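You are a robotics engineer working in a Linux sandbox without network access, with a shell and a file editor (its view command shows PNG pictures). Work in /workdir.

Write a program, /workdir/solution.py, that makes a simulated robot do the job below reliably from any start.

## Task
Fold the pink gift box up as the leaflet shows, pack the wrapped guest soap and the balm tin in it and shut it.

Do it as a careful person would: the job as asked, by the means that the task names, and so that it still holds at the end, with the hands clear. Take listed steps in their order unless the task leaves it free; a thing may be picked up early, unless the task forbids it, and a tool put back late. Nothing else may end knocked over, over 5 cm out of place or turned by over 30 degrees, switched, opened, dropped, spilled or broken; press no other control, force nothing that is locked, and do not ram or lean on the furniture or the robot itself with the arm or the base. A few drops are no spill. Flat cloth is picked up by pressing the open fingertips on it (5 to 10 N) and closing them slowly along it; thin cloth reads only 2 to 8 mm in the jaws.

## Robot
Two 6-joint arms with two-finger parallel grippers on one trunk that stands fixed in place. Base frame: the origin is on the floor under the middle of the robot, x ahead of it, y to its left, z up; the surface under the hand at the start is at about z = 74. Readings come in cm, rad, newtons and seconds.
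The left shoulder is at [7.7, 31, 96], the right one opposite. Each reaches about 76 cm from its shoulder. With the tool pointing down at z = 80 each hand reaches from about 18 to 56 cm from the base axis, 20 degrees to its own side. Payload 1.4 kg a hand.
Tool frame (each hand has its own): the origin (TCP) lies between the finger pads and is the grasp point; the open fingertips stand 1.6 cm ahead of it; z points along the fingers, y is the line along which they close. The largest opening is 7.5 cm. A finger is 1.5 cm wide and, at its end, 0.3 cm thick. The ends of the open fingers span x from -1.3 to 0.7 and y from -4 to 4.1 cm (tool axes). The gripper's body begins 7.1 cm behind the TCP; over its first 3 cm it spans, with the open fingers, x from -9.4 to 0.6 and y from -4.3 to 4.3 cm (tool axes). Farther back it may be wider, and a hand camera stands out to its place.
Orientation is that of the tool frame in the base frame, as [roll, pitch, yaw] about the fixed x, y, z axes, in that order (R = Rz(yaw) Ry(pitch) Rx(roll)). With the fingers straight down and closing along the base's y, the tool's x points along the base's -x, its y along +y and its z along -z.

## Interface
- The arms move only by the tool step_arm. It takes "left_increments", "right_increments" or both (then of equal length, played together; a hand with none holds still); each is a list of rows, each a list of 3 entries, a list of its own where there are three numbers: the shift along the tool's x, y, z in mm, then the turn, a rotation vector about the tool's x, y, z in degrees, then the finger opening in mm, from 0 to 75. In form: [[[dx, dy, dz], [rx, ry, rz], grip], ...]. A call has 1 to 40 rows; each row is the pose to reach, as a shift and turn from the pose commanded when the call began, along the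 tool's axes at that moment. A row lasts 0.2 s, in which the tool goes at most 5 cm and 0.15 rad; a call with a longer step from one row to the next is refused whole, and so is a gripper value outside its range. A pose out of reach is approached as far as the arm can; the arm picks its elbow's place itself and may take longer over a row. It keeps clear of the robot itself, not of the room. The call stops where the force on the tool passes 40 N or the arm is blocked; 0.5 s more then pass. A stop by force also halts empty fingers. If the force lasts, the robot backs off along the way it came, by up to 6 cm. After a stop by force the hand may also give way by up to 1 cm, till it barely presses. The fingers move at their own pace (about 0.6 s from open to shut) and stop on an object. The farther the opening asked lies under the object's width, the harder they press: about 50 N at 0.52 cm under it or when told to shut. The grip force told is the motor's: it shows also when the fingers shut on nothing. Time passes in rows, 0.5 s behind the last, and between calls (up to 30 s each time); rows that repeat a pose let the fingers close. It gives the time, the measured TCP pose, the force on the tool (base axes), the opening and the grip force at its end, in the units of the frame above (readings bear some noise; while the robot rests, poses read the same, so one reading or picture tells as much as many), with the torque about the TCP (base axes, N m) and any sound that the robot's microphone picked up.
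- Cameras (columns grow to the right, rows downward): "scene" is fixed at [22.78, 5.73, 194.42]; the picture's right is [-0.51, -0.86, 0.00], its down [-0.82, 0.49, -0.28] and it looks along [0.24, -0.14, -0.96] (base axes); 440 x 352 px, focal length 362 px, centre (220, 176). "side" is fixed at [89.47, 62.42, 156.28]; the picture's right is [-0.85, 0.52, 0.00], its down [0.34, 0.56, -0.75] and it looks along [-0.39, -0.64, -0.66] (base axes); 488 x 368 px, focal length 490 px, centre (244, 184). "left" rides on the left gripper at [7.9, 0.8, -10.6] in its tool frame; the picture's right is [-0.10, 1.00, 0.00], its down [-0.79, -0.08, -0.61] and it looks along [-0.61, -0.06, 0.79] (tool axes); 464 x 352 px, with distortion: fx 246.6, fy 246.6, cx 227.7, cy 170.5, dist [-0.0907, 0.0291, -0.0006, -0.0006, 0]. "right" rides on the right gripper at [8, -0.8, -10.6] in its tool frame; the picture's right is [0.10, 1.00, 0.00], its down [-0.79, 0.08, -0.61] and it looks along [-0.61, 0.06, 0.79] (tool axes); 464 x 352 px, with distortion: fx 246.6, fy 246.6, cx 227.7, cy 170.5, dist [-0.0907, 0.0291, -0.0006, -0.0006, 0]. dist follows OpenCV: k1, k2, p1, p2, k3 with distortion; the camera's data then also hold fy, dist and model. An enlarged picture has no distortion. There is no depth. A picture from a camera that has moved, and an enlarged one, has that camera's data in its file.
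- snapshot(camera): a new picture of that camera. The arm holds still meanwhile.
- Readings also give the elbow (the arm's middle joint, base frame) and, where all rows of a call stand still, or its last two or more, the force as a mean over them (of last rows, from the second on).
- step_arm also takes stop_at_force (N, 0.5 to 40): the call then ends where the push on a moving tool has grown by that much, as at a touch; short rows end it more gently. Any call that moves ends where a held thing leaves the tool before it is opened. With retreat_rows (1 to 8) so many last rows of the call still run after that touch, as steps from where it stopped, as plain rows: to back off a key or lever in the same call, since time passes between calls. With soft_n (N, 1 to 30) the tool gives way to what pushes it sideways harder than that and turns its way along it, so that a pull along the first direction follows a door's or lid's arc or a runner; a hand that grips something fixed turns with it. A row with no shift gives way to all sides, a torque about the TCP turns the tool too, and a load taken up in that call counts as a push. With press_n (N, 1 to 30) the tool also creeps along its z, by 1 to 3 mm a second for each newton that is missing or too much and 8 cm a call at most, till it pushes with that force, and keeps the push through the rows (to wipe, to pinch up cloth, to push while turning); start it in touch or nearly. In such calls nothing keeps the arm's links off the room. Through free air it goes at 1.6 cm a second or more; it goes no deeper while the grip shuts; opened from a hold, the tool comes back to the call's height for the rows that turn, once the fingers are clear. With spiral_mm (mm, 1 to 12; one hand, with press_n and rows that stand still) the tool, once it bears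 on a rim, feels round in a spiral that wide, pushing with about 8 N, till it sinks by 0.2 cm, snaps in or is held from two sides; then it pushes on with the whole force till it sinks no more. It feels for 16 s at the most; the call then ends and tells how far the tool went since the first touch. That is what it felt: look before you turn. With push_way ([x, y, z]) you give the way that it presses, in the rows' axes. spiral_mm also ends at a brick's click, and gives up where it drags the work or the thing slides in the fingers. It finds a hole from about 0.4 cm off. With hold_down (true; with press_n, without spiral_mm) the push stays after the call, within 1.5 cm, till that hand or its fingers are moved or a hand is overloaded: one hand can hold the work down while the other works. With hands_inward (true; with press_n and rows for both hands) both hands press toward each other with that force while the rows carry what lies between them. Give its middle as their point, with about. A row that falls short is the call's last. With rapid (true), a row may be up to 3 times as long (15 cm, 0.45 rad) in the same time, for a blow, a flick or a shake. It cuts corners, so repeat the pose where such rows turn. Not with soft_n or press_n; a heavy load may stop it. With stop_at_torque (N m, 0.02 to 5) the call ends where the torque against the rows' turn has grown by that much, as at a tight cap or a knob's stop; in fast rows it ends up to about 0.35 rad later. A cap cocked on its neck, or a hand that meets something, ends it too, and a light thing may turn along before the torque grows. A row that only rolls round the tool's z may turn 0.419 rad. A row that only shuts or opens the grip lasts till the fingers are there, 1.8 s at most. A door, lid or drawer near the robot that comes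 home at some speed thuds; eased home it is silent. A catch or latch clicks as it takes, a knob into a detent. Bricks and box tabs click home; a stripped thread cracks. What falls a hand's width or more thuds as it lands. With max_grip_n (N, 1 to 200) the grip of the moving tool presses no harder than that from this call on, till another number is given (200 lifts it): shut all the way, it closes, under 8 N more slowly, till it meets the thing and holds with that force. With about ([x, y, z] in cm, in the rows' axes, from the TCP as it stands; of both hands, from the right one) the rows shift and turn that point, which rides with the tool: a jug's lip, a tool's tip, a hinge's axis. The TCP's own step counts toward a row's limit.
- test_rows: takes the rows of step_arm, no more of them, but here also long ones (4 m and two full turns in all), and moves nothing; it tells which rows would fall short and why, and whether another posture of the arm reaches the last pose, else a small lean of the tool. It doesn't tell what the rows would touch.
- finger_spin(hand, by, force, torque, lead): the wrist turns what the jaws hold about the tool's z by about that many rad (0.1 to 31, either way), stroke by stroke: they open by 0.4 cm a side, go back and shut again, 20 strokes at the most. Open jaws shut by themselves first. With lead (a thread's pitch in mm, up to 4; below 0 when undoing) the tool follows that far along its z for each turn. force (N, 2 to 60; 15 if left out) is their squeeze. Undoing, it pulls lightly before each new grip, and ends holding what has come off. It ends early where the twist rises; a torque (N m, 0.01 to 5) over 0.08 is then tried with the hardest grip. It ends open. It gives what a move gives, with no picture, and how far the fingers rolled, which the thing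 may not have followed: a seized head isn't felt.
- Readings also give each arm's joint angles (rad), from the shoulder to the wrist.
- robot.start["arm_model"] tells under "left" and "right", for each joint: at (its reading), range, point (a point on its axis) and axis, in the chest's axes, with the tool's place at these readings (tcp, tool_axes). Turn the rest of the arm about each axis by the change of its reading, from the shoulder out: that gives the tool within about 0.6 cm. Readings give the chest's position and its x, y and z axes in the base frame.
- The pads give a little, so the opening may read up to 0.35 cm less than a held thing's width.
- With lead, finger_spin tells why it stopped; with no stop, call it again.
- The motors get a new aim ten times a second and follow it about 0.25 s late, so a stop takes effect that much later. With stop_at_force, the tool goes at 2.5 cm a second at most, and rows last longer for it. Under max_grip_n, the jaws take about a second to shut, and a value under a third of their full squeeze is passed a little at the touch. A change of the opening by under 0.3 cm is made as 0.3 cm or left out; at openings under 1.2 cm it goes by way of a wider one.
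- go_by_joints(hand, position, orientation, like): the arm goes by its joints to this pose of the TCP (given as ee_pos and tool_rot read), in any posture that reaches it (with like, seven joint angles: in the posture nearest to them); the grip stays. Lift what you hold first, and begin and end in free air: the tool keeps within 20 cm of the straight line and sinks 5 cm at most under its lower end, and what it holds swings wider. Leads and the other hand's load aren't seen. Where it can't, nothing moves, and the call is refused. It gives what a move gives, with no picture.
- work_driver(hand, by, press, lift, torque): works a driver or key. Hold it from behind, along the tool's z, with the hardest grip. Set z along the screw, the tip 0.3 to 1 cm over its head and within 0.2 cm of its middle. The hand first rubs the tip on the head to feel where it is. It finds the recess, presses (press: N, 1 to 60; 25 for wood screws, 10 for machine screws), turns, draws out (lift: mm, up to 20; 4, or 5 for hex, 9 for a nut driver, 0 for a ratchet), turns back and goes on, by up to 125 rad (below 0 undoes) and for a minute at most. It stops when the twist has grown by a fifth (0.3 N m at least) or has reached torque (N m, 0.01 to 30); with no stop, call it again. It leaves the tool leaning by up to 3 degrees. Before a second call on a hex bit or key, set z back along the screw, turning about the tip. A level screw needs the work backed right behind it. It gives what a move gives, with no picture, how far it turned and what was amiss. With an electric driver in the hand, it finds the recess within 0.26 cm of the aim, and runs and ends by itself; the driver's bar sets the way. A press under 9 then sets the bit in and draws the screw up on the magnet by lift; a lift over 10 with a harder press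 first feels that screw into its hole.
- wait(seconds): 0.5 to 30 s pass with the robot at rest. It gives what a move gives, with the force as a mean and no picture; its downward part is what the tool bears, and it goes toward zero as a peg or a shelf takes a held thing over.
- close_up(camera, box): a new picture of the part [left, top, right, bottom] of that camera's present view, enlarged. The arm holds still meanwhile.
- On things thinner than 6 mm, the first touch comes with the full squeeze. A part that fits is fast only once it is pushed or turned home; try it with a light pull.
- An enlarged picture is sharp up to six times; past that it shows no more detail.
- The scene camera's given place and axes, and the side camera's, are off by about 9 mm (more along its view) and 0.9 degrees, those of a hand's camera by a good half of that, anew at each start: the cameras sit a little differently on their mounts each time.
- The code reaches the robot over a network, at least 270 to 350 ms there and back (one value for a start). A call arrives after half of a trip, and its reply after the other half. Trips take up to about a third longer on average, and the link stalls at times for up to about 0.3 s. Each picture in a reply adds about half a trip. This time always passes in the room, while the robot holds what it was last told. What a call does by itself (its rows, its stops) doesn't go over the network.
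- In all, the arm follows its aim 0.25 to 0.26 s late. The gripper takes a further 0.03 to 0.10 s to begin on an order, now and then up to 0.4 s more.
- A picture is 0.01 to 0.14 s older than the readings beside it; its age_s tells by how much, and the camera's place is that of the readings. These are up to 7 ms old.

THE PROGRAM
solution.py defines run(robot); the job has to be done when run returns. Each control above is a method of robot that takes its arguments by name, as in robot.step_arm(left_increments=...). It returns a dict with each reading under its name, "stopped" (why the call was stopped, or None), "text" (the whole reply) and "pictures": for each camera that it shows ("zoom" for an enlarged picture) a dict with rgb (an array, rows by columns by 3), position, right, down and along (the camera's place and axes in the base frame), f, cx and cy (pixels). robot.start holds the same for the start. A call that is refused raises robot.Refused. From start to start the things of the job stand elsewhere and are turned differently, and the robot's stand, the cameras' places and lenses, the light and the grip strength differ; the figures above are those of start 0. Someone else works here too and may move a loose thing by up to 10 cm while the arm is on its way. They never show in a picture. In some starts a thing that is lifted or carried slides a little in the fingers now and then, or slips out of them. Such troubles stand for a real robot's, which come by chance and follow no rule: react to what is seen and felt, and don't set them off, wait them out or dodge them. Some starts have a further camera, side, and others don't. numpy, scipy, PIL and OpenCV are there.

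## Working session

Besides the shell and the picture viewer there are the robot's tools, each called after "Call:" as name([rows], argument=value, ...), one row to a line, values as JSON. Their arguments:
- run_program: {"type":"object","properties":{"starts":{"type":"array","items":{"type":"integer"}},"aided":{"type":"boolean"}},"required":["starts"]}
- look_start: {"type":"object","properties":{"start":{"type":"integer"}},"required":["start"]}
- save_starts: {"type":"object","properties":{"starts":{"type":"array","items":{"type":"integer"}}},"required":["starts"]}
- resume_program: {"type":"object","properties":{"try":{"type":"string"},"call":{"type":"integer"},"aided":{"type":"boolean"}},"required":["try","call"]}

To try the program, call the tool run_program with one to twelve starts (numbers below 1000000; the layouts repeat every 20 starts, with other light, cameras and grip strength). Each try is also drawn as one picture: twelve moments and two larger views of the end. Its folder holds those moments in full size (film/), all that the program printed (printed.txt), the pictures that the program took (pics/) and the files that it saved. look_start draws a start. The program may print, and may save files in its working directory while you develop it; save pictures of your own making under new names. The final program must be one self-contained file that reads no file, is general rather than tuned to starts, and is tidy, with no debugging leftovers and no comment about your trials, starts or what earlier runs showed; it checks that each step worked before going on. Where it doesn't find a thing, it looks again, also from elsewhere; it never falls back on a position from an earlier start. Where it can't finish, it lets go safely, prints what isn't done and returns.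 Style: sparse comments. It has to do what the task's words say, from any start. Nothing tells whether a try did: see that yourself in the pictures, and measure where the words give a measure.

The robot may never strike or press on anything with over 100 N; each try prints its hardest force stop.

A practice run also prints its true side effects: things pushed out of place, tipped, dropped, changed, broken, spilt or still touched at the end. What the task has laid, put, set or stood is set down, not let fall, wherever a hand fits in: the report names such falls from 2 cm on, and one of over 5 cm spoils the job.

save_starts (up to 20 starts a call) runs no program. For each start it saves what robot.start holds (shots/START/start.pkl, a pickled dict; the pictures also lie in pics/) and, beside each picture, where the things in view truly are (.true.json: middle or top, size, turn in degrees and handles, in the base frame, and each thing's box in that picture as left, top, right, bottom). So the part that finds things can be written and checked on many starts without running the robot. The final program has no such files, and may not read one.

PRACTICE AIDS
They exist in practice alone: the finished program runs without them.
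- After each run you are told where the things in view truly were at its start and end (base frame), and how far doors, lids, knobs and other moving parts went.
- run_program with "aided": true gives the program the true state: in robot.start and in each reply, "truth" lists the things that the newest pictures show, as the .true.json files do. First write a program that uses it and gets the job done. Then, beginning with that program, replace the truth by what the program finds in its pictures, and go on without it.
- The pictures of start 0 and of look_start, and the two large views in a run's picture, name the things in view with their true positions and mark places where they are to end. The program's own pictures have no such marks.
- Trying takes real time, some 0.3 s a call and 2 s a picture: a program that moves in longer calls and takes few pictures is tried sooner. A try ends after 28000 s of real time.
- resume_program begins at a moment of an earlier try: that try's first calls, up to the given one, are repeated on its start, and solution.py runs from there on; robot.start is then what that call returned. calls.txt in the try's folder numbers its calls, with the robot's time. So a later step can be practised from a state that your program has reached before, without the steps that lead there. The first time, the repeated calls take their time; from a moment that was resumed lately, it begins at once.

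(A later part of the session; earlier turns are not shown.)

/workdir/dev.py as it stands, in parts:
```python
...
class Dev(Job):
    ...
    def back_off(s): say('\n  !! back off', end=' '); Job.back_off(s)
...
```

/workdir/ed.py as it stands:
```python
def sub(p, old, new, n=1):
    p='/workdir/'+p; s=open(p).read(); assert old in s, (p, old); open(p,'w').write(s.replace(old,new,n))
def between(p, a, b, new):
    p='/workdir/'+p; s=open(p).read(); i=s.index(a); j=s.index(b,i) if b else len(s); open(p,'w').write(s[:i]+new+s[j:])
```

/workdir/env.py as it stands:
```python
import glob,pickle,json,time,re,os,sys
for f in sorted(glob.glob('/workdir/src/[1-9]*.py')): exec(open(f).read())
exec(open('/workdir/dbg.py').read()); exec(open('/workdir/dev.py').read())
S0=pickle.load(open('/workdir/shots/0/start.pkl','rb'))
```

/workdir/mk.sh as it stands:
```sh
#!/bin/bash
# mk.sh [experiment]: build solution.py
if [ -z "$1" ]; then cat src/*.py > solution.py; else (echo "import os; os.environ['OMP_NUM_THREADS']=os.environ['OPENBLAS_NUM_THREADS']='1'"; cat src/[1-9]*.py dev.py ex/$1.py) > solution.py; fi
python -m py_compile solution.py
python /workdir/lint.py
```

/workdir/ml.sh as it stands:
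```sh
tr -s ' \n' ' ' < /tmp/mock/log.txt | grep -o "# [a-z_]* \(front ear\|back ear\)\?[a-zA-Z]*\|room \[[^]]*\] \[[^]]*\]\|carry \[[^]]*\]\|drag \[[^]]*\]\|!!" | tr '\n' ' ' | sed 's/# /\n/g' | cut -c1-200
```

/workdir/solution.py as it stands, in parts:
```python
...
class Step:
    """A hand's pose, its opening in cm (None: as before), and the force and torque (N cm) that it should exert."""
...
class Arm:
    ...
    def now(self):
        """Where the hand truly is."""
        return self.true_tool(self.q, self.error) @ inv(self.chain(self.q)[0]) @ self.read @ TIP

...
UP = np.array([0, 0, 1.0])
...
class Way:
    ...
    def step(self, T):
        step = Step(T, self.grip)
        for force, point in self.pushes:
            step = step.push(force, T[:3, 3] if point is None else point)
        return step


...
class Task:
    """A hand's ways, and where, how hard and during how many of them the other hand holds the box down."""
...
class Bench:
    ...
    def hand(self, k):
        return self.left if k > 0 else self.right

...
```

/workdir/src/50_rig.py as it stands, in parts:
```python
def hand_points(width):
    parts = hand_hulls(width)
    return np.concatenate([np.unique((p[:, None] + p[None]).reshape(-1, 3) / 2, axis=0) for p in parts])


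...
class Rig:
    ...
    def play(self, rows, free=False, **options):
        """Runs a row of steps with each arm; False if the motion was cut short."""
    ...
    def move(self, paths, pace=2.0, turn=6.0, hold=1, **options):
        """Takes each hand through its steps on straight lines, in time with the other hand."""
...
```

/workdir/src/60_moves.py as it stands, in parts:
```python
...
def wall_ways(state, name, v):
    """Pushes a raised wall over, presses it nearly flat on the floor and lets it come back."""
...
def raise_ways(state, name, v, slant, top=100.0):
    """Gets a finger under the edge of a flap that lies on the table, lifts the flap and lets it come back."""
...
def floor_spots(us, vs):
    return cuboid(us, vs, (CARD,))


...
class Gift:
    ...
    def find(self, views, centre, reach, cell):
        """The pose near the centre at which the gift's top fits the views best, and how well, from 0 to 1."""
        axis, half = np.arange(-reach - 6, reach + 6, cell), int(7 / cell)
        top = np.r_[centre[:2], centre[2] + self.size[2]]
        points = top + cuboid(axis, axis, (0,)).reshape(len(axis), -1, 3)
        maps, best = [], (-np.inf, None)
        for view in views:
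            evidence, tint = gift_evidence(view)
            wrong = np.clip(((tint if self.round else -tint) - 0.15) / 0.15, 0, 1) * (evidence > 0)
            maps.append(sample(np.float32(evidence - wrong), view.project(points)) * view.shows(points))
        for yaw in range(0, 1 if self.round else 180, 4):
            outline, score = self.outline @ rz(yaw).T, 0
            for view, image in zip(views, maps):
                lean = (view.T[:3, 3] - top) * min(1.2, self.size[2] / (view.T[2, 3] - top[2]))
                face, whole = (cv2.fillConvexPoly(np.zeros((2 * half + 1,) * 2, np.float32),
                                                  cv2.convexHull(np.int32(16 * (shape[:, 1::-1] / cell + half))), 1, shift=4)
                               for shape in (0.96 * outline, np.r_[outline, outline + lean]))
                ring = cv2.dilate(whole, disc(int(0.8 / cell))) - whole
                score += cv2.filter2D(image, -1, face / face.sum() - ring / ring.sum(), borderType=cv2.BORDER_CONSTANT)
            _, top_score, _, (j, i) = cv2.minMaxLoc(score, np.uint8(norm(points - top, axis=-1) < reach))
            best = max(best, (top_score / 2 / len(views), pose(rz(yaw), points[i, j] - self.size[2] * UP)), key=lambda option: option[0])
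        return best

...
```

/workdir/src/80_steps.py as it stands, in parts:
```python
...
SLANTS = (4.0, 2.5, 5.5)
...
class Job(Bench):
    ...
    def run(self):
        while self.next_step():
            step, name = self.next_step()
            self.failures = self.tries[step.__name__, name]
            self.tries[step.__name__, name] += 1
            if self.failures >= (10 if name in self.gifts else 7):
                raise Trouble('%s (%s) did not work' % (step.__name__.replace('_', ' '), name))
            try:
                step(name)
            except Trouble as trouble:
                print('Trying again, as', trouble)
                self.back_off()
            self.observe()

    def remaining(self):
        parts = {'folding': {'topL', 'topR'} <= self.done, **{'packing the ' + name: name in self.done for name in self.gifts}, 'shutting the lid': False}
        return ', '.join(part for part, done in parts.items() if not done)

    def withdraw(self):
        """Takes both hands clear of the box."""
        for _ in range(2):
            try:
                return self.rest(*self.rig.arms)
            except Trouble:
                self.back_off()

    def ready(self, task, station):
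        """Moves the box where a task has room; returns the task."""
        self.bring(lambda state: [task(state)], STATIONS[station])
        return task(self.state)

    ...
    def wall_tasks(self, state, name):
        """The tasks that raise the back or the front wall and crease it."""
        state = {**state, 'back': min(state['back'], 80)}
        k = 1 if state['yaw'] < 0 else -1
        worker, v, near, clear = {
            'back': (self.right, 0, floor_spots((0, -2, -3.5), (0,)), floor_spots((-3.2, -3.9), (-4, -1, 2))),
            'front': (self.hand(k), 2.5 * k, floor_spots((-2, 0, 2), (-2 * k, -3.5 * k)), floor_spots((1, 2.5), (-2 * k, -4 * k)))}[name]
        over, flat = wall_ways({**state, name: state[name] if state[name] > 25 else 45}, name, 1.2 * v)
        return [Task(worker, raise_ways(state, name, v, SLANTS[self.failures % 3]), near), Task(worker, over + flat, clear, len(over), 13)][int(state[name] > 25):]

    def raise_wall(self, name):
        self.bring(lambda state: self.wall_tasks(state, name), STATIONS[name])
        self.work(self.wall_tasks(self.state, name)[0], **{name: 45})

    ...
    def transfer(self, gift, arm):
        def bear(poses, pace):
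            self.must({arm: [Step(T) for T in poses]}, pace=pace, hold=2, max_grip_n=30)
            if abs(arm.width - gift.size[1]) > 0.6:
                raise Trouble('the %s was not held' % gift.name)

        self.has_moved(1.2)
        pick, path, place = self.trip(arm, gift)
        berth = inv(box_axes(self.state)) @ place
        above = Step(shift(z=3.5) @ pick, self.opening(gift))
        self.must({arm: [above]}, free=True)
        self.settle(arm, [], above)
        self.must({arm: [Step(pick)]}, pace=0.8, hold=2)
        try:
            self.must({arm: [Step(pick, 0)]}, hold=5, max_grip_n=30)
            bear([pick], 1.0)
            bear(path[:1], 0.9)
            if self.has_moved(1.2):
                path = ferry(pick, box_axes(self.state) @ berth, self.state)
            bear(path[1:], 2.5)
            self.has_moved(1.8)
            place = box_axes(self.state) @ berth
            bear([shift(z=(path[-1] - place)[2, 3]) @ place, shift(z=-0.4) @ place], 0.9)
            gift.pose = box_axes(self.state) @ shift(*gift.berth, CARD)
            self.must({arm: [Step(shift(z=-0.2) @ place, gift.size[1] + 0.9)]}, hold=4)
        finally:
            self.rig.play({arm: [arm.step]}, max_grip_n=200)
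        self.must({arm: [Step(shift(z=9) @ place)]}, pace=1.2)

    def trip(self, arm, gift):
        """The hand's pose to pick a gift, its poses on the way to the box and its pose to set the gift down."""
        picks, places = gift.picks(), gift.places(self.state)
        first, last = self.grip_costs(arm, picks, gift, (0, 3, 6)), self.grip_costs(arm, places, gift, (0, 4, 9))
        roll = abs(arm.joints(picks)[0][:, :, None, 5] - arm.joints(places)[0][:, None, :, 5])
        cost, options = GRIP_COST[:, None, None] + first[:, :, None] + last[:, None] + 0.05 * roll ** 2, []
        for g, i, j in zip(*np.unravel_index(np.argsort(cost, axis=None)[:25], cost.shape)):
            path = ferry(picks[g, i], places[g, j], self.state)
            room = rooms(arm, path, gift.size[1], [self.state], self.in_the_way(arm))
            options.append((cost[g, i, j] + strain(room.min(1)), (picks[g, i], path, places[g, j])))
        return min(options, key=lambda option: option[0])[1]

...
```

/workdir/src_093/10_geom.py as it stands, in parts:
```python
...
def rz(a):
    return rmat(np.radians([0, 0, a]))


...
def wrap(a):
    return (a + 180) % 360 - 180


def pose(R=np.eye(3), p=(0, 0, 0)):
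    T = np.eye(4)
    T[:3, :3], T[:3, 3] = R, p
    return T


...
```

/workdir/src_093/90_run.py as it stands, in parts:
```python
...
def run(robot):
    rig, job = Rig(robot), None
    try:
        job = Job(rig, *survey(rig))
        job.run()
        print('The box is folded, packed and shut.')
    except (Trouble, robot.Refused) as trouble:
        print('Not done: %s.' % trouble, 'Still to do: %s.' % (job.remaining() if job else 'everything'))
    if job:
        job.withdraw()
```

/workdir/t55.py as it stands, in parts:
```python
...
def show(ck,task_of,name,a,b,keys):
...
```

View /workdir/v/a.png

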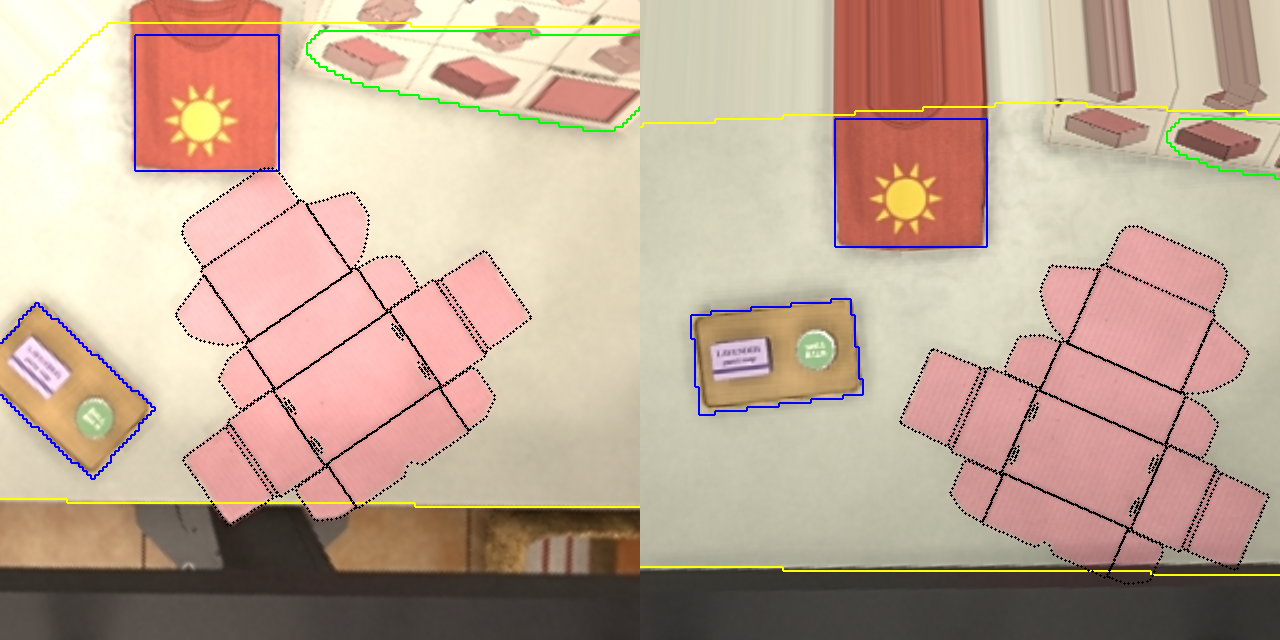

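```bash
cd /workdir
./mk.sh && python lint.py u; wc solution.py; cat src/10_geom.py src/40_arm.py; awk 'length>135{print FILENAME": "FNR": "length}' src/*.py
```

```text
unused ['wrap']
  2563  16926 130981 solution.py
from collections import Counter

import cv2
import numpy as np
from numpy.linalg import inv, norm
from scipy.optimize import least_squares
from scipy.spatial import cKDTree
from scipy.spatial.transform import Rotation

TABLE = 74.0
DOWN = np.diag([-1.0, 1, -1])


class Trouble(Exception):
    """A step could not be done."""


# ---------------------------------------------------------------- geometry

def rmat(w):
    return Rotation.from_rotvec(w).as_matrix()


def rvec(R):
    return Rotation.from_matrix(R).as_rotvec()


def rx(a):
    return rmat(np.radians([a, 0, 0]))


def ry(a):
    return rmat(np.radians([0, a, 0]))


def rz(a):
    return rmat(np.radians([0, 0, a]))


def sin(a):
    return np.sin(np.radians(a))


def cos(a):
    return np.cos(np.radians(a))


def wrap(a):
    return (a + 180) % 360 - 180


def pose(R=np.eye(3), p=(0, 0, 0)):
    T = np.eye(4)
    T[:3, :3], T[:3, 3] = R, p
    return T


def shift(x=0, y=0, z=0):
    return pose(p=(x, y, z))


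def nudge(x):
    return pose(rmat(x[3:6]), x[:3])


def twist(T):
    return np.r_[T[:3, 3], rvec(T[:3, :3])]


def about(point, R):
    return pose(R, point - R @ point)


def apply(T, points):
    return np.asarray(points) @ T[:3, :3].T + T[:3, 3]


def spread(poses, points):
    return points @ np.swapaxes(poses[..., :3, :3], -1, -2) + poses[..., None, :3, 3]


def blend(A, B, t):
    R = A[:3, :3] @ rmat(t * rvec(A[:3, :3].T @ B[:3, :3]))
    return pose(R, (1 - t) * A[:3, 3] + t * B[:3, 3])


def cuboid(xs, ys, zs):
    return np.array([(x, y, z) for x in xs for y in ys for z in zs], float)


# ---------------------------------------------------------------- the arms
# A hand's pose is that of the tool's axes at the middle of the fingertips.

TIP = shift(z=1.6)
BEAM = cuboid((-6, 16), (-43, 43), (82, 89.3))
TRUNK = cuboid((-6, 16), (-43, 43), (70, 89.3))
SHOULDER = cuboid((0, 12), (25, 35), (89, 103))
MAST = cuboid((-6, 8), (-6, 6), (89, 170))
BALL = cuboid((-1, 0, 1), (-1, 0, 1), (-1, 0, 1))
BALL = BALL[BALL.any(1)] / norm(BALL[BALL.any(1)], axis=1)[:, None]

# Errors of an arm: joint zeros, sag under weight, base shift and tilt, camera shift and turn.
USUAL_ERROR = np.r_[np.zeros(6), 0.001, 0.001, 0.005, 0.011, np.zeros(11)]
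ERROR_SPREAD = np.r_[[0.02] * 6, 0.003, 0.003, 0.01, 0.01, [0.4] * 3, [0.005] * 2, [0.8] * 3, [0.012] * 3]
JOINT_STIFFNESS = np.array([80, 80, 80, 10, 10, 10.0])
MOST_GIVE = 0.29


class Step:
    """A hand's pose, its opening in cm (None: as before), and the force and torque (N cm) that it should exert."""

    def __init__(self, pose, grip=None, force=(0, 0, 0), torque=(0, 0, 0)):
        self.pose, self.grip, self.force, self.torque = pose, grip, np.array(force, float), np.array(torque, float)

    def toward(self, other, t):
        return Step(blend(self.pose, other.pose, t), self.grip + t * (other.grip - self.grip),
                    self.force + t * (other.force - self.force), self.torque + t * (other.torque - self.torque))

    def push(self, force, point):
        """The same step with a further force, exerted at that point."""
        return Step(self.pose, self.grip, self.force + force, self.torque + np.cross(point - self.pose[:3, 3], force))

    def placed(self, T):
        return Step(T @ self.pose, self.grip, T[:3, :3] @ self.force, T[:3, :3] @ self.torque)


def hand_hulls(width):
    """Convex parts of a hand in its own axes: fingers, body, motor, stalk and camera."""
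    parts = []
    for k in (-1, 1):
        rings = [cuboid((x, 0.6), (k * width / 2, k * (width / 2 + thick)), (z,))
                 for z, x, thick in ((0, -0.6, 0.3), (-5, -3.8, 1.6), (-8.7, -8.5, 2.2))]
        parts += [np.r_[rings[0], rings[1]], np.r_[rings[1], rings[2]]]
    return parts + [cuboid((-9.4, 0.6), (-4.3, 4.3), (-8.7, -12)), cuboid((-8, -0.8), (-3.6, 3.6), (-12, -19)),
                    cuboid((0, 8), (-1.3, 1.3), (-11.5, -14)), cuboid((6.5, 11), (-2.6, 2.6), (-11, -15.5))]


def hand_balls(width):
    """Balls that fill a hand, as rows of x, y, z and radius in its own axes."""
    balls = []
    for z in (-0.15, -0.9, -1.7, -2.7, -3.8, -5, -6.3, -7.6):
        r, x = (np.interp(-z, (0, 5, 8.7), values) for values in ((0.15, 0.8, 1.1), (-0.6, -3.8, -8.5)))
        balls += [(x, k * (width / 2 + r), z, r) for x in np.linspace(x + r, 0.6 - r, 2 + int(-z / 2.6)) for k in (-1, 1)]
    balls += [(*p, 1.8) for p in cuboid((-7.8, -4.4, -1), (-2.7, 0, 2.7), (-10.4,))]
    edges = cuboid((-8.9, -6.1, -2.7, 0.1), (-3.8, 3.8), (-9.2,)), cuboid((-8.9, 0.1), (-1.35, 1.35), (-9.2,))
    balls += [(*p, 0.65) for p in np.r_[edges + (cuboid((-8.9, 0.1), (-3.8, 3.8), (-11.5,)),)]]
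    balls += [(x, 0, -12.6, 1.3) for x in (1.5, 3.5, 5.5)]
    return np.array(balls + [(8.7, 0, -13, 2.3), (-4.4, 0, -14, 3.8), (-4.4, 0, -18.2, 4)])


class Arm:
    """An arm's kinematics, its errors, its readings and the pose it was last told."""

    def __init__(self, start, name):
        self.name, self.side = name, 1 if name == 'left' else -1
        model = start['arm_model'][name]
        chest = pose(np.array(start['chest axes']).T, start['chest position'])
        self.live = [i for i, axis in enumerate(model['axis']) if any(axis)]
        self.zero, self.range = np.array(model['at'])[self.live], np.array(model['range'])[self.live]
        self.points = apply(chest, np.array(model['point'])[self.live])
        axes = np.array(model['axis'])[self.live] @ chest[:3, :3].T
        self.axes = axes / norm(axes, axis=1)[:, None]
        self.skews = np.cross(np.eye(3), self.axes[:, None])
        self.home = chest @ pose(Rotation.from_matrix(np.array(model['tool_axes']).T).as_matrix(), model['tcp'])
        T, p, _ = self.chain(np.radians([0, 0, 90, 0, 90, 0]))
        self.shoulder, self.offset = np.r_[p[0, :2], p[1, 2]], p[1, 0] - p[0, 0]
        self.upper, self.fore, self.neck = norm(p[2] - p[1]), norm(p[3] - p[2]), p[4, 0] - p[3, 0]
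        self.crook = np.arctan2(p[3, 2] - p[2, 2], p[3, 0] - p[2, 0])
        self.wrist = apply(inv(T @ TIP), p[3] + (self.neck, 0, 0))
        self.error = USUAL_ERROR.copy()
        self.note(start)
        self.mount = inv(self.read) @ camera_pose(start['pictures'][name])
        self.aim, self.step = self.read, Step(self.now(), self.width)

    def note(self, reply):
        self.q = np.array(reply[self.name + '_joint angles'])[self.live]
        self.read = pose(Rotation.from_euler('xyz', reply[self.name + '_tool_rot']).as_matrix(),
                         reply[self.name + '_ee_pos'])
        self.width, self.squeeze = reply[self.name + '_width'], reply[self.name + '_gripper_force']

    def chain(self, q):
        """The tool's pose and each joint's point and axis, for one set of joint angles or many."""
        angles = (q - self.zero)[..., None, None]
        R = np.eye(3) + np.sin(angles) * self.skews + (1 - np.cos(angles)) * (self.skews @ self.skews)
        links = np.zeros(q.shape + (4, 4))
        links[..., :3, :3], links[..., 3, 3] = R, 1
        links[..., :3, 3] = self.points - (R @ self.points[..., None])[..., 0]
        for j in range(1, 6):
            links[..., j, :, :] = links[..., j - 1, :, :] @ links[..., j, :, :]
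        points = (links[..., :3, :3] @ self.points[..., None])[..., 0] + links[..., :3, 3]
        return links[..., 5, :, :] @ self.home, points, (links[..., :3, :3] @ self.axes[..., None])[..., 0]

    def balls(self, poses, width):
        """Centres and radii of balls that fill the hand, the forearm and, with the last four, the upper arm at these poses."""
        hand, q = hand_balls(width), self.joints(poses)[0]
        centres = spread(poses, hand[:, :3])
        swing, slope = -self.side * q[:, 0], np.cumsum(q[:, 1:4], 1)

        def toward(angle):
            return np.c_[np.sin(angle) * np.cos(swing), np.sin(angle) * np.sin(swing), np.cos(angle)]

        root = self.shoulder + self.offset * toward(0 * swing + np.pi / 2)
        upper = [root + t * self.upper * toward(slope[:, 0]) for t in (0.25, 0.5, 0.75, 1)]
        elbow = upper[-1] + 4 * toward(slope[:, 1] - np.pi / 2)
        wrist, motor = centres[:, -1] - self.neck * toward(slope[:, 2]), centres[:, -1] + 6.3 * toward(slope[:, 2] - np.pi / 2)
        links = [motor, (motor + wrist) / 2] + [wrist + t * (elbow - wrist) for t in np.linspace(0, 1, 7)]
        return np.concatenate([centres, np.stack(links + upper, 1)], 1), np.r_[hand[:, 3], 4.2, 3.5, [4.5] * 11]

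    def joints(self, poses):
        """Joint angles for hand poses, and the room left to the limits in rad (below 0: out of reach)."""
        R = poses[..., :3, :3]
        w = poses[..., :3, 3] + R @ self.wrist - self.shoulder
        swing = np.arctan2(w[..., 1], w[..., 0])
        c, s = np.cos(swing)[..., None], np.sin(swing)[..., None]
        ahead, aside = c * R[..., 0, :] + s * R[..., 1, :], c * R[..., 1, :] - s * R[..., 0, :]
        pitch = np.arctan2(-R[..., 2, 2], ahead[..., 2])
        pitch = np.where(pitch < -np.pi / 2, pitch + 2 * np.pi, pitch)
        r = np.hypot(w[..., 0], w[..., 1]) - self.offset - self.neck * np.cos(pitch)
        z = w[..., 2] + self.neck * np.sin(pitch)
        span = np.hypot(r, z)
        bend = np.arccos(np.clip((span ** 2 - self.upper ** 2 - self.fore ** 2) / (2 * self.upper * self.fore), -1, 1))
        lean = np.arctan2(r, z) - np.arctan2(self.fore * np.sin(bend), self.upper + self.fore * np.cos(bend))
        q = np.stack([-self.side * swing, lean, bend + self.crook, pitch - lean - bend - self.crook + np.pi / 2,
                      np.pi / 2 + self.side * np.arcsin(np.clip(aside[..., 2], -1, 1)),
                      self.side * np.arctan2(-aside[..., 0], aside[..., 1])], -1)
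        room = np.minimum(q - self.range[:, 0], self.range[:, 1] - q).min(-1)
        return q, np.minimum(room, (self.upper + self.fore - 0.5 - span) / 10)

    def loads(self, q):
        """Rough torques of the arm's own weight on its joints, but for the first and the last."""
        T, p, axes = self.chain(q)
        hand = spread(T, np.array([[-4.35, 0, -9]]))
        centres = np.concatenate([(p[..., 1:3, :] + p[..., 2:4, :]) / 2, p[..., 4:, :], hand], -2)
        borne = np.triu(np.ones((4, 5))) * (1.3, 1.0, 0.45, 0.4, 0.7)
        levers = borne @ centres - borne.sum(1)[:, None] * p[..., 1:5, :]
        return np.sum(np.cross(levers, (0, 0, -0.0981)) * axes[..., 1:5, :], -1)

    def sag(self, q, error, loads=None):
        """How far the joints truly are from their readings."""
        loads = self.loads(q) if loads is None else loads
        return error[:6] + (error[6:10] * loads) @ np.eye(6)[1:5]

    def base(self, error):
        return shift(*error[10:13]) @ about(self.shoulder, rmat([*error[13:15], 0]))

    def true_tool(self, q, error, loads=None):
        return self.base(error) @ self.chain(q + self.sag(q, error, loads))[0]

    def now(self):
        """Where the hand truly is."""
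        return self.true_tool(self.q, self.error) @ inv(self.chain(self.q)[0]) @ self.read @ TIP

    def camera(self):
        return self.now() @ inv(TIP) @ self.mount @ nudge(self.error[15:])

    def give(self, q, force, torque):
        """How far the joints yield under a load at the fingertips, and how far that turns the hand."""
        T, points, axes = self.chain(q)
        give = (np.cross(axes, (T @ TIP)[..., None, :3, 3] - points) @ force + axes @ torque) / 100 / JOINT_STIFFNESS
        return give, norm((give[..., None] * axes).sum(-2), axis=-1)

    def told(self, poses, force, torque):
        """The hand poses to command so that the hand truly comes to these, exerting that force and torque."""
        q = self.joints(inv(self.base(self.error)) @ poses)[0]
        q = q - self.sag(q, self.error)
        give, turn = self.give(q, force, torque)
        give /= np.maximum(1, turn / MOST_GIVE)[..., None]
        return self.chain(q + give)[0] @ inv(self.true_tool(q, self.error)) @ poses

    def order(self, step):
        return self.told(step.pose, step.force, step.torque) @ inv(TIP)

    def forget_aim(self):
        self.aim, self.step = self.read, Step(self.now(), self.step.grip)

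    def hulls(self, own_view=False):
        T = self.now()
        parts = [apply(T, part) for part in hand_hulls(self.width)]
        if own_view:
            return parts[:5]
        _, p, axes = self.chain(self.q)
        crook = p[2] - 4 * np.cross(axes[2], p[3] - p[2]) / self.fore
        p = [p[1], p[2], crook, p[3], apply(T, self.wrist), p[4] + (p[4] - apply(T, self.wrist)) / 4]
        return parts + [np.r_[a + 5.5 * BALL, b + 5.5 * BALL] for a, b in zip(p, p[1:])]


src/60_moves.py: 356: 137
src/80_steps.py: 78: 154
src/80_steps.py: 125: 137
src/80_steps.py: 127: 163
```

```bash
cd /workdir && sed -n '1,/def move/p' src/50_rig.py; sed -n '/def look(self, arm)/,$p' src/50_rig.py
```

```text
def hand_points(width):
    parts = hand_hulls(width)
    return np.concatenate([np.unique((p[:, None] + p[None]).reshape(-1, 3) / 2, axis=0) for p in parts])


HAND = hand_points(7.5)


def beam_gap(poses):
    """The room between hands at these poses and the beam or what stands on it."""
    points = np.einsum('...ij,nj->...ni', poses[..., :3, :3], HAND) + poses[..., None, :3, 3]
    points[..., 1] = abs(points[..., 1])
    return np.min([norm(np.maximum(0, np.maximum(block.min(0) - points, points - block.max(0))), axis=-1).min(-1)
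                   for block in (BEAM, SHOULDER, MAST)], 0)


def row_count(A, B, pace, turn):
    way = twist(inv(A) @ B)
    return max(norm(way[:3]) / pace, np.degrees(norm(way[3:])) / turn)


def lowest(T):
    return apply(T, HAND)[:, 2].min() - TABLE


class Rig:
    """Moves the arms and takes pictures, allowing for the errors of arms and cameras."""

    def __init__(self, robot):
        self.robot = robot
        self.left, self.right = self.arms = Arm(robot.start, 'left'), Arm(robot.start, 'right')
        scene = robot.start['pictures']['scene']
        self.scene_picture, self.scene_pose = scene, camera_pose(scene)
        self.heard = self.stopped = ''

    def other(self, arm):
        return self.right if arm is self.left else self.left

    def play(self, rows, free=False, **options):
        """Runs a row of steps with each arm; False if the motion was cut short."""
        orders = {arm: [(arm.aim, arm.step.grip)] for arm in rows}
        for i in range(max(len(steps) for steps in rows.values())):
            steps = {arm: r[min(i, len(r) - 1)] for arm, r in rows.items()}
            ends = {arm: (orders[arm][-1][0], arm.order(step)) for arm, step in steps.items()}
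            count = int(max(row_count(*e, 4.7, 8.2) for e in ends.values())) + 1
            for arm, step in steps.items():
                orders[arm] += [(blend(*ends[arm], (n + 1) / count), step.grip) for n in range(count)]
                arm.step = step
        for first in range(1, len(orders[arm]), 40):
            arguments = dict(options)
            for arm, all_rows in orders.items():
                part = all_rows[first:first + 40]
                ways = [(twist(inv(arm.aim) @ T), grip) for T, grip in part]
                arguments[arm.name + '_increments'] = [
                    [(10 * w[:3]).tolist(), np.degrees(w[3:]).tolist(), float(np.clip(10 * grip, 0, 75))]
                    for w, grip in ways]
                arm.aim = part[-1][0]
            reply = self.robot.step_arm(**arguments)
            self.heard, self.stopped = self.heard + reply['text'], reply['stopped'] or ''
            for arm in self.arms:
                arm.note(reply)
            if reply['stopped'] or 'out of reach' in reply['text']:
                for arm in orders:
                    arm.forget_aim()
                return False
        for arm in orders if free else ():
            arm.aim = blend(arm.aim, arm.read, 0.6)
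        return True

    def move(self, paths, pace=2.0, turn=6.0, hold=1, **options):
    def look(self, arm):
        view = View(self.robot.snapshot(camera=arm.name)['pictures'][arm.name], arm.camera())
        view.hide(arm.hulls(own_view=True) + self.other(arm).hulls() + [BEAM])
        return view

    def look_down(self, centre=None, size=50.0):
        """A view from the scene camera, enlarged to that size around a point."""
        if centre is None:
            picture = self.robot.snapshot(camera='scene')['pictures']['scene']
        else:
            whole = View(self.scene_picture, self.scene_pose)
            frame = np.array([whole.w, whole.h])
            half = frame / 2 * min(1, whole.f * size / whole.depth(centre) / whole.h)
            middle = np.clip(whole.project(np.asarray(centre)), half, frame - half)
            picture = self.robot.close_up(camera='scene', box=[*map(float, middle - half), *map(float, middle + half)])
            picture = picture['pictures']['zoom']
        view = View(picture, self.scene_pose)
        view.hide(self.left.hulls() + self.right.hulls() + [BEAM], 2)
        return view

    def rest_pose(self, arm):
        return Step(pose(rz(20 * arm.side) @ ry(-20) @ DOWN, (33, 48 * arm.side, TABLE + 20)), 7.5)

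    def rest(self, *arms, clear=10.0):
        self.travel({arm: self.rest_pose(arm) for arm in arms or self.arms}, clear)


class Calibration:
    """Learns the errors of both arms and all cameras from pictures of the flat blank and of the fingertips."""

    def __init__(self, rig):
        self.rig, self.sights, self.tips = rig, [], []
        self.scene_start = camera_pose(rig.scene_picture)

    def run(self):
        """Returns the blank's place, or None if the blank was not seen well or did not stay there."""
        rig = self.rig
        self.blank, score = find_blank(rig.look_down())
        centre = apply(box_axes(self.blank), (4, 0, 0))
        if score < 0.4 or not self.sight(None, rig.look_down(centre, 56)):
            return None
        for arm in rig.right, rig.left:
            good = 0
            for goal in self.viewpoints(arm, centre):
                rig.travel({arm: Step(goal, 7.5)}, 7)
                if self.sight(arm, rig.look(arm)):
                    good += 1
                    if good < 3 and self.has_moved(centre):
                        good = 0
                        break
                    if good == 1:
                        self.see_fingers(arm, goal)
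                    if good < 3:
                        self.solve()
            rig.rest(arm)
            if good < 4 or self.has_moved(centre):
                return None
        return self.solve()

    def has_moved(self, centre):
        state = Tracker([self.rig.look_down(centre, 70)], self.blank, self.blank, []).run()
        return (abs(place_of(state) - place_of(self.blank)) > (0.9, 0.9, 3)).any()

    def viewpoints(self, arm, centre):
        goals, k = [], -arm.side
        for yaw, tilt, lean, distance in ((10, 10, 0, 32), (0, 0, 20, 27), (0, 40, 10, 25), (45, 15, -10, 25),
                                          (90, 5, 10, 27), (90, 30, 15, 28), (60, 35, 20, 27)):
            R = rx(k * tilt) @ ry(-lean) @ rz(k * yaw) @ DOWN
            eye = pose(R) @ inv(TIP) @ arm.mount
            T = pose(R, centre - eye[:3, 3] - distance * eye[:3, 2])
            T = shift(z=max(0, 6 - lowest(T))) @ T
            moves = cuboid(range(-16, 17, 2), range(-24, 25, 2), range(0, 13, 3))
            poses = np.array([shift(*m) @ T for m in moves[np.argsort(norm(moves, axis=1))]])
            poses = poses[arm.joints(poses)[1] > 0.12]
            goals += [P for P in poses[:200] if beam_gap(P) > 3.5][:1]
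        return goals

    def sight(self, arm, view):
        start, guesses = view.T, [find_blank(view, self.blank)[0], self.blank]
        for seen in guesses[::-1] if sum(a is arm for a, *_ in self.sights) >= 2 else guesses:
            view.T = start
            H = locate_camera(view, seen)
            if H is not None:
                scatter = inv(H) / 4 + np.diag([0.03] * 3 + [0.001] * 3) ** 2
                posture = (arm.q, arm.loads(arm.q)) if arm else None
                self.sights.append((arm, posture, inv(view.T) @ box_axes(seen), np.linalg.cholesky(inv(scatter)).T))
                return True
        return False

    def see_fingers(self, arm, goal):
        for grip, box, k in (7.5, [110, 110, 200, 190], -1), (7.5, [255, 110, 345, 190], 1), (0, [185, 110, 275, 190], 0):
            if grip != arm.step.grip:
                self.rig.move({arm: [Step(goal, grip)]}, hold=4)
            ray = fingertip_ray(self.rig.robot.close_up(camera=arm.name, box=box)['pictures']['zoom'])
            if ray is not None:
                self.tips.append((arm, (0.6, k * (arm.width / 2 + 0.13), 1.4), ray))

    def solve(self):
        """Fits all errors at once; returns the blank's place."""
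        arms, blank = self.rig.arms, self.blank
        scatter = np.r_[ERROR_SPREAD, ERROR_SPREAD, [1.0] * 3, [0.016] * 3, 10, 10, 10]

        def unpack(x):
            x = x * scatter
            return (dict(zip(arms, x[:42].reshape(2, 21) + USUAL_ERROR)), self.scene_start @ nudge(x[42:48]),
                    {key: blank[key] + d for key, d in zip(('x', 'y', 'yaw'), x[48:])})

        def misfit(x):
            errors, scene, state = unpack(x)
            to_box, parts = inv(box_axes(state)), [x]
            for arm, posture, box_seen, weight in self.sights:
                eye = scene
                if arm:
                    eye = arm.true_tool(posture[0], errors[arm], posture[1]) @ arm.mount @ nudge(errors[arm][15:])
                parts.append(weight @ twist(box_seen @ to_box @ eye))
            for arm, tip, ray in self.tips:
                p = apply(inv(arm.mount @ nudge(errors[arm][15:])), tip)
                parts.append((p[:2] / p[2] - ray) / 0.002)
            return np.concatenate(parts)

        fit = least_squares(misfit, np.zeros(len(scatter)), method='lm', max_nfev=4 * len(scatter), diff_step=None)
        errors, self.rig.scene_pose, self.blank = unpack(fit.x)
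        for arm in arms:
            arm.error = errors[arm]
        self.misfit = np.sqrt(np.mean(fit.fun ** 2))
        return self.blank
```

```bash
cd /workdir && grep -n "wrap(\|\.misfit\b" dev.py env.py mock.py | cut -c1-120; sed -n 356p src/60_moves.py; sed -n '78p;125p;127p' src/80_steps.py; head -3 src/20_box.py src/35_track.py; python - <<'EOF'
from ed import *
sub('src/10_geom.py', "def wrap(a):\n    return (a + 180) % 360 - 180\n\n\n", "")
sub('src/10_geom.py', "from collections import Counter\n", '''"""Folds the pink gift box from its flat blank, packs the soap and the tin, and shuts it.

The cameras and arms are calibrated on the blank. A model of the box is then fitted to new pictures after every step,
and the next step is chosen from what they show. Lengths are in cm, forces in N and the box's angles in degrees.
"""
from collections import Counter
''')
sub('src/10_geom.py', '''    """A step could not be done."""
''', '''    """A step could not be done."""


FAULTS = Trouble, ValueError, cv2.error
''')
s=open('dev.py').read()
if 'def wrap' not in s: open('dev.py','w').write("def wrap(a): return (a + 180) % 360 - 180\n"+s)
p='src/50_rig.py'
sub(p, "def hand_points(width):", "# ---------------------------------------------------------------- moving, looking and calibrating\n\ndef hand_points(width):")
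sub(p, ", diff_step=None)", ")")
sub(p, "        self.misfit = np.sqrt(np.mean(fit.fun ** 2))\n", "")
p='src/60_moves.py'
sub(p, """            best = max(best, (top_score / 2 / len(views), pose(rz(yaw), points[i, j] - self.size[2] * UP)), key=lambda option: option[0])
""", """            if top_score / 2 / len(views) > best[0]:
                best = top_score / 2 / len(views), pose(rz(yaw), points[i, j] - self.size[2] * UP)
""")
p='src/80_steps.py'
sub(p, """        parts = {'folding': {'topL', 'topR'} <= self.done, **{'packing the ' + name: name in self.done for name in self.gifts}, 'shutting the lid': False}
        return ', '.join(part for part, done in parts.items() if not done)
""", """        parts = ['folding the box'] * (not {'topL', 'topR'} <= self.done)
        parts += ['packing the ' + name for name in self.gifts if name not in self.done]
        return ', '.join(parts + ['shutting the lid'])
""")
between(p, "        worker, v, near, clear = {", "    def raise_wall(", """        if name == 'back':
            worker, v = self.right, 0
            near, clear = floor_spots((0, -2, -3.5), (0,)), floor_spots((-3.2, -3.9), (-4, -1, 2))
        else:
            worker, v = self.hand(k), 2.5 * k
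            near, clear = floor_spots((-2, 0, 2), (-2 * k, -3.5 * k)), floor_spots((1, 2.5), (-2 * k, -4 * k))
        over, flat = wall_ways({**state, name: state[name] if state[name] > 25 else 45}, name, 1.2 * v)
        crease = Task(worker, over + flat, clear, len(over), 13)
        if state[name] > 25:
            return [crease]
        return [Task(worker, raise_ways(state, name, v, SLANTS[self.failures % 3]), near), crease]

""")
sub(p, """            except Trouble as trouble:
                print('Trying again, as', trouble)""", """            except FAULTS as trouble:
                print('Trying again:', trouble)""")
sub(p, """            except Trouble:
                self.back_off()

    def ready""", """            except FAULTS:
                self.back_off()

    def ready""")
sub(p, """        finally:
            self.rig.play({arm: [arm.step]}, max_grip_n=200)
""", """        except Trouble:
            if arm.step.grip == 0 and abs(arm.width - gift.size[1]) < 0.6:
                self.put_back(arm, np.r_[[pick], path])
            raise
        finally:
            self.rig.play({arm: [arm.step]}, max_grip_n=200)
""")
sub(p, """    def trip(self, arm, gift):""", '''    def put_back(self, arm, poses):
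        """Takes a gift that is still held back along its way, so that it is not let fall."""
        nearest = np.argmin(norm((poses - arm.now())[:, :3, 3], axis=1))
        self.rig.move({arm: [Step(T) for T in poses[nearest::-1]]}, pace=1.5, hold=2, max_grip_n=30)

    def trip(self, arm, gift):''')
sub('src/90_run.py', "except (Trouble, robot.Refused) as trouble:", "except (*FAULTS, robot.Refused) as trouble:")
EOF
grep -n "Trying" lg.py dev.py mock.py | cut -c1-160; ./mk.sh && python lint.py u; grep -n "#" solution.py | cut -c1-170
```

```text
dev.py:27:        b = s.T['box']; st = dict(x=b['centre'][0], y=b['centre'][1], yaw=wrap(b['yaw'] + 90))
dev.py:39:            A = np.array(A); B = np.array(B); r = np.sum((B - B.mean()) * np.conj(A - A.mean())); st['yaw'] +=
            best = max(best, (top_score / 2 / len(views), pose(rz(yaw), points[i, j] - self.size[2] * UP)), key=lambda option: option[0])
        parts = {'folding': {'topL', 'topR'} <= self.done, **{'packing the ' + name: name in self.done for name in self.gifts}, 'shutting the lid': False}
            'front': (self.hand(k), 2.5 * k, floor_spots((-2, 0, 2), (-2 * k, -3.5 * k)), floor_spots((1, 2.5), (-2 * k, -4 * k)))}[name]
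        return [Task(worker, raise_ways(state, name, v, SLANTS[self.failures % 3]), near), Task(worker, over + flat, clear, len(over), 13)][int(state[name] > 25):]
==> src/20_box.py <==
# ---------------------------------------------------------------- the box
# Box axes: u toward the lid, v to the left, z up. A state holds the floor's
# x, y and yaw and, under each panel's name, the fold of its crease in degrees.

==> src/35_track.py <==
# ---------------------------------------------------------------- seeing the box in any state of folding

def make_creases():
unused []
26:# ---------------------------------------------------------------- geometry
95:# ---------------------------------------------------------------- the box
96:# Box axes: u toward the lid, v to the left, z up. A state holds the floor's
97:# x, y and yaw and, under each panel's name, the fold of its crease in degrees.
221:# ---------------------------------------------------------------- pictures
517:# ---------------------------------------------------------------- seeing the box in any state of folding
721:# ---------------------------------------------------------------- the arms
722:# A hand's pose is that of the tool's axes at the middle of the fingertips.
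732:# Errors of an arm: joint zeros, sag under weight, base shift and tilt, camera shift and turn.
917:# ---------------------------------------------------------------- moving, looking and calibrating
1166:# ---------------------------------------------------------------- choosing hand poses
1167:# Each kind of room is scored so that 1 is ample and 0 is none.
1371:# ---------------------------------------------------------------- the moves that fold a crease
1685:# ---------------------------------------------------------------- the gifts
1686:# A gift's pose lies at the middle of its underside, with x along its length.
1772:# ---------------------------------------------------------------- handling the box
2139:# ---------------------------------------------------------------- the job
```

```bash
cd /workdir && export OMP_NUM_THREADS=1 OPENBLAS_NUM_THREADS=1 && ./mk.sh full && timeout 400 python mock.py 094_start36/ck_0049.pkl 10 2>&1 | tail -5; ./ml.sh | head -8; ./mk.sh && rm -rf src_097 && cp -r src src_097 && cp solution.py final_097.py && python -c "import solution; print('ok')"
```

```text
DONE None t=626 n=753 cpu=224 {('fold_wing', 'wingL'): 2, ('fold_wing', 'wingR'): 2}
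751 t624]


raise_wall back drag [ 39. -15. -100.] drag [ 39. -15. -100.] drag [ 39. -15. -100.] room [1.2 2. 2. 2.5] [1. 3.5 1.3 1.2] 
crease_wall back room [1. 2.3 2. 0.5] [1.3 4.3 1.6 0.9] 
raise_wall front drag [ 41. -13. -62.] room [1.7 2.3 0.6 1. ] [1.1 1.1 0.6 0.7] 
crease_wall front room [1.6 2.6 1.1 1.1] [1.2 1.1 0.9 0.9] 
fold_ear front earL carry [ 38. -21. 0.] room [2.8 1.3 2. 0.7] [2.3 3.5 1.6 2.7] 
fold_ear back earL room [1.3 2.8 1.5 0.3] [0.9 3.2 1.1 0.6] 
fold_ear front earR room [1.7 1.6 2. 1.1] [1.1 2.3 1.5 1.5] 
ok
```

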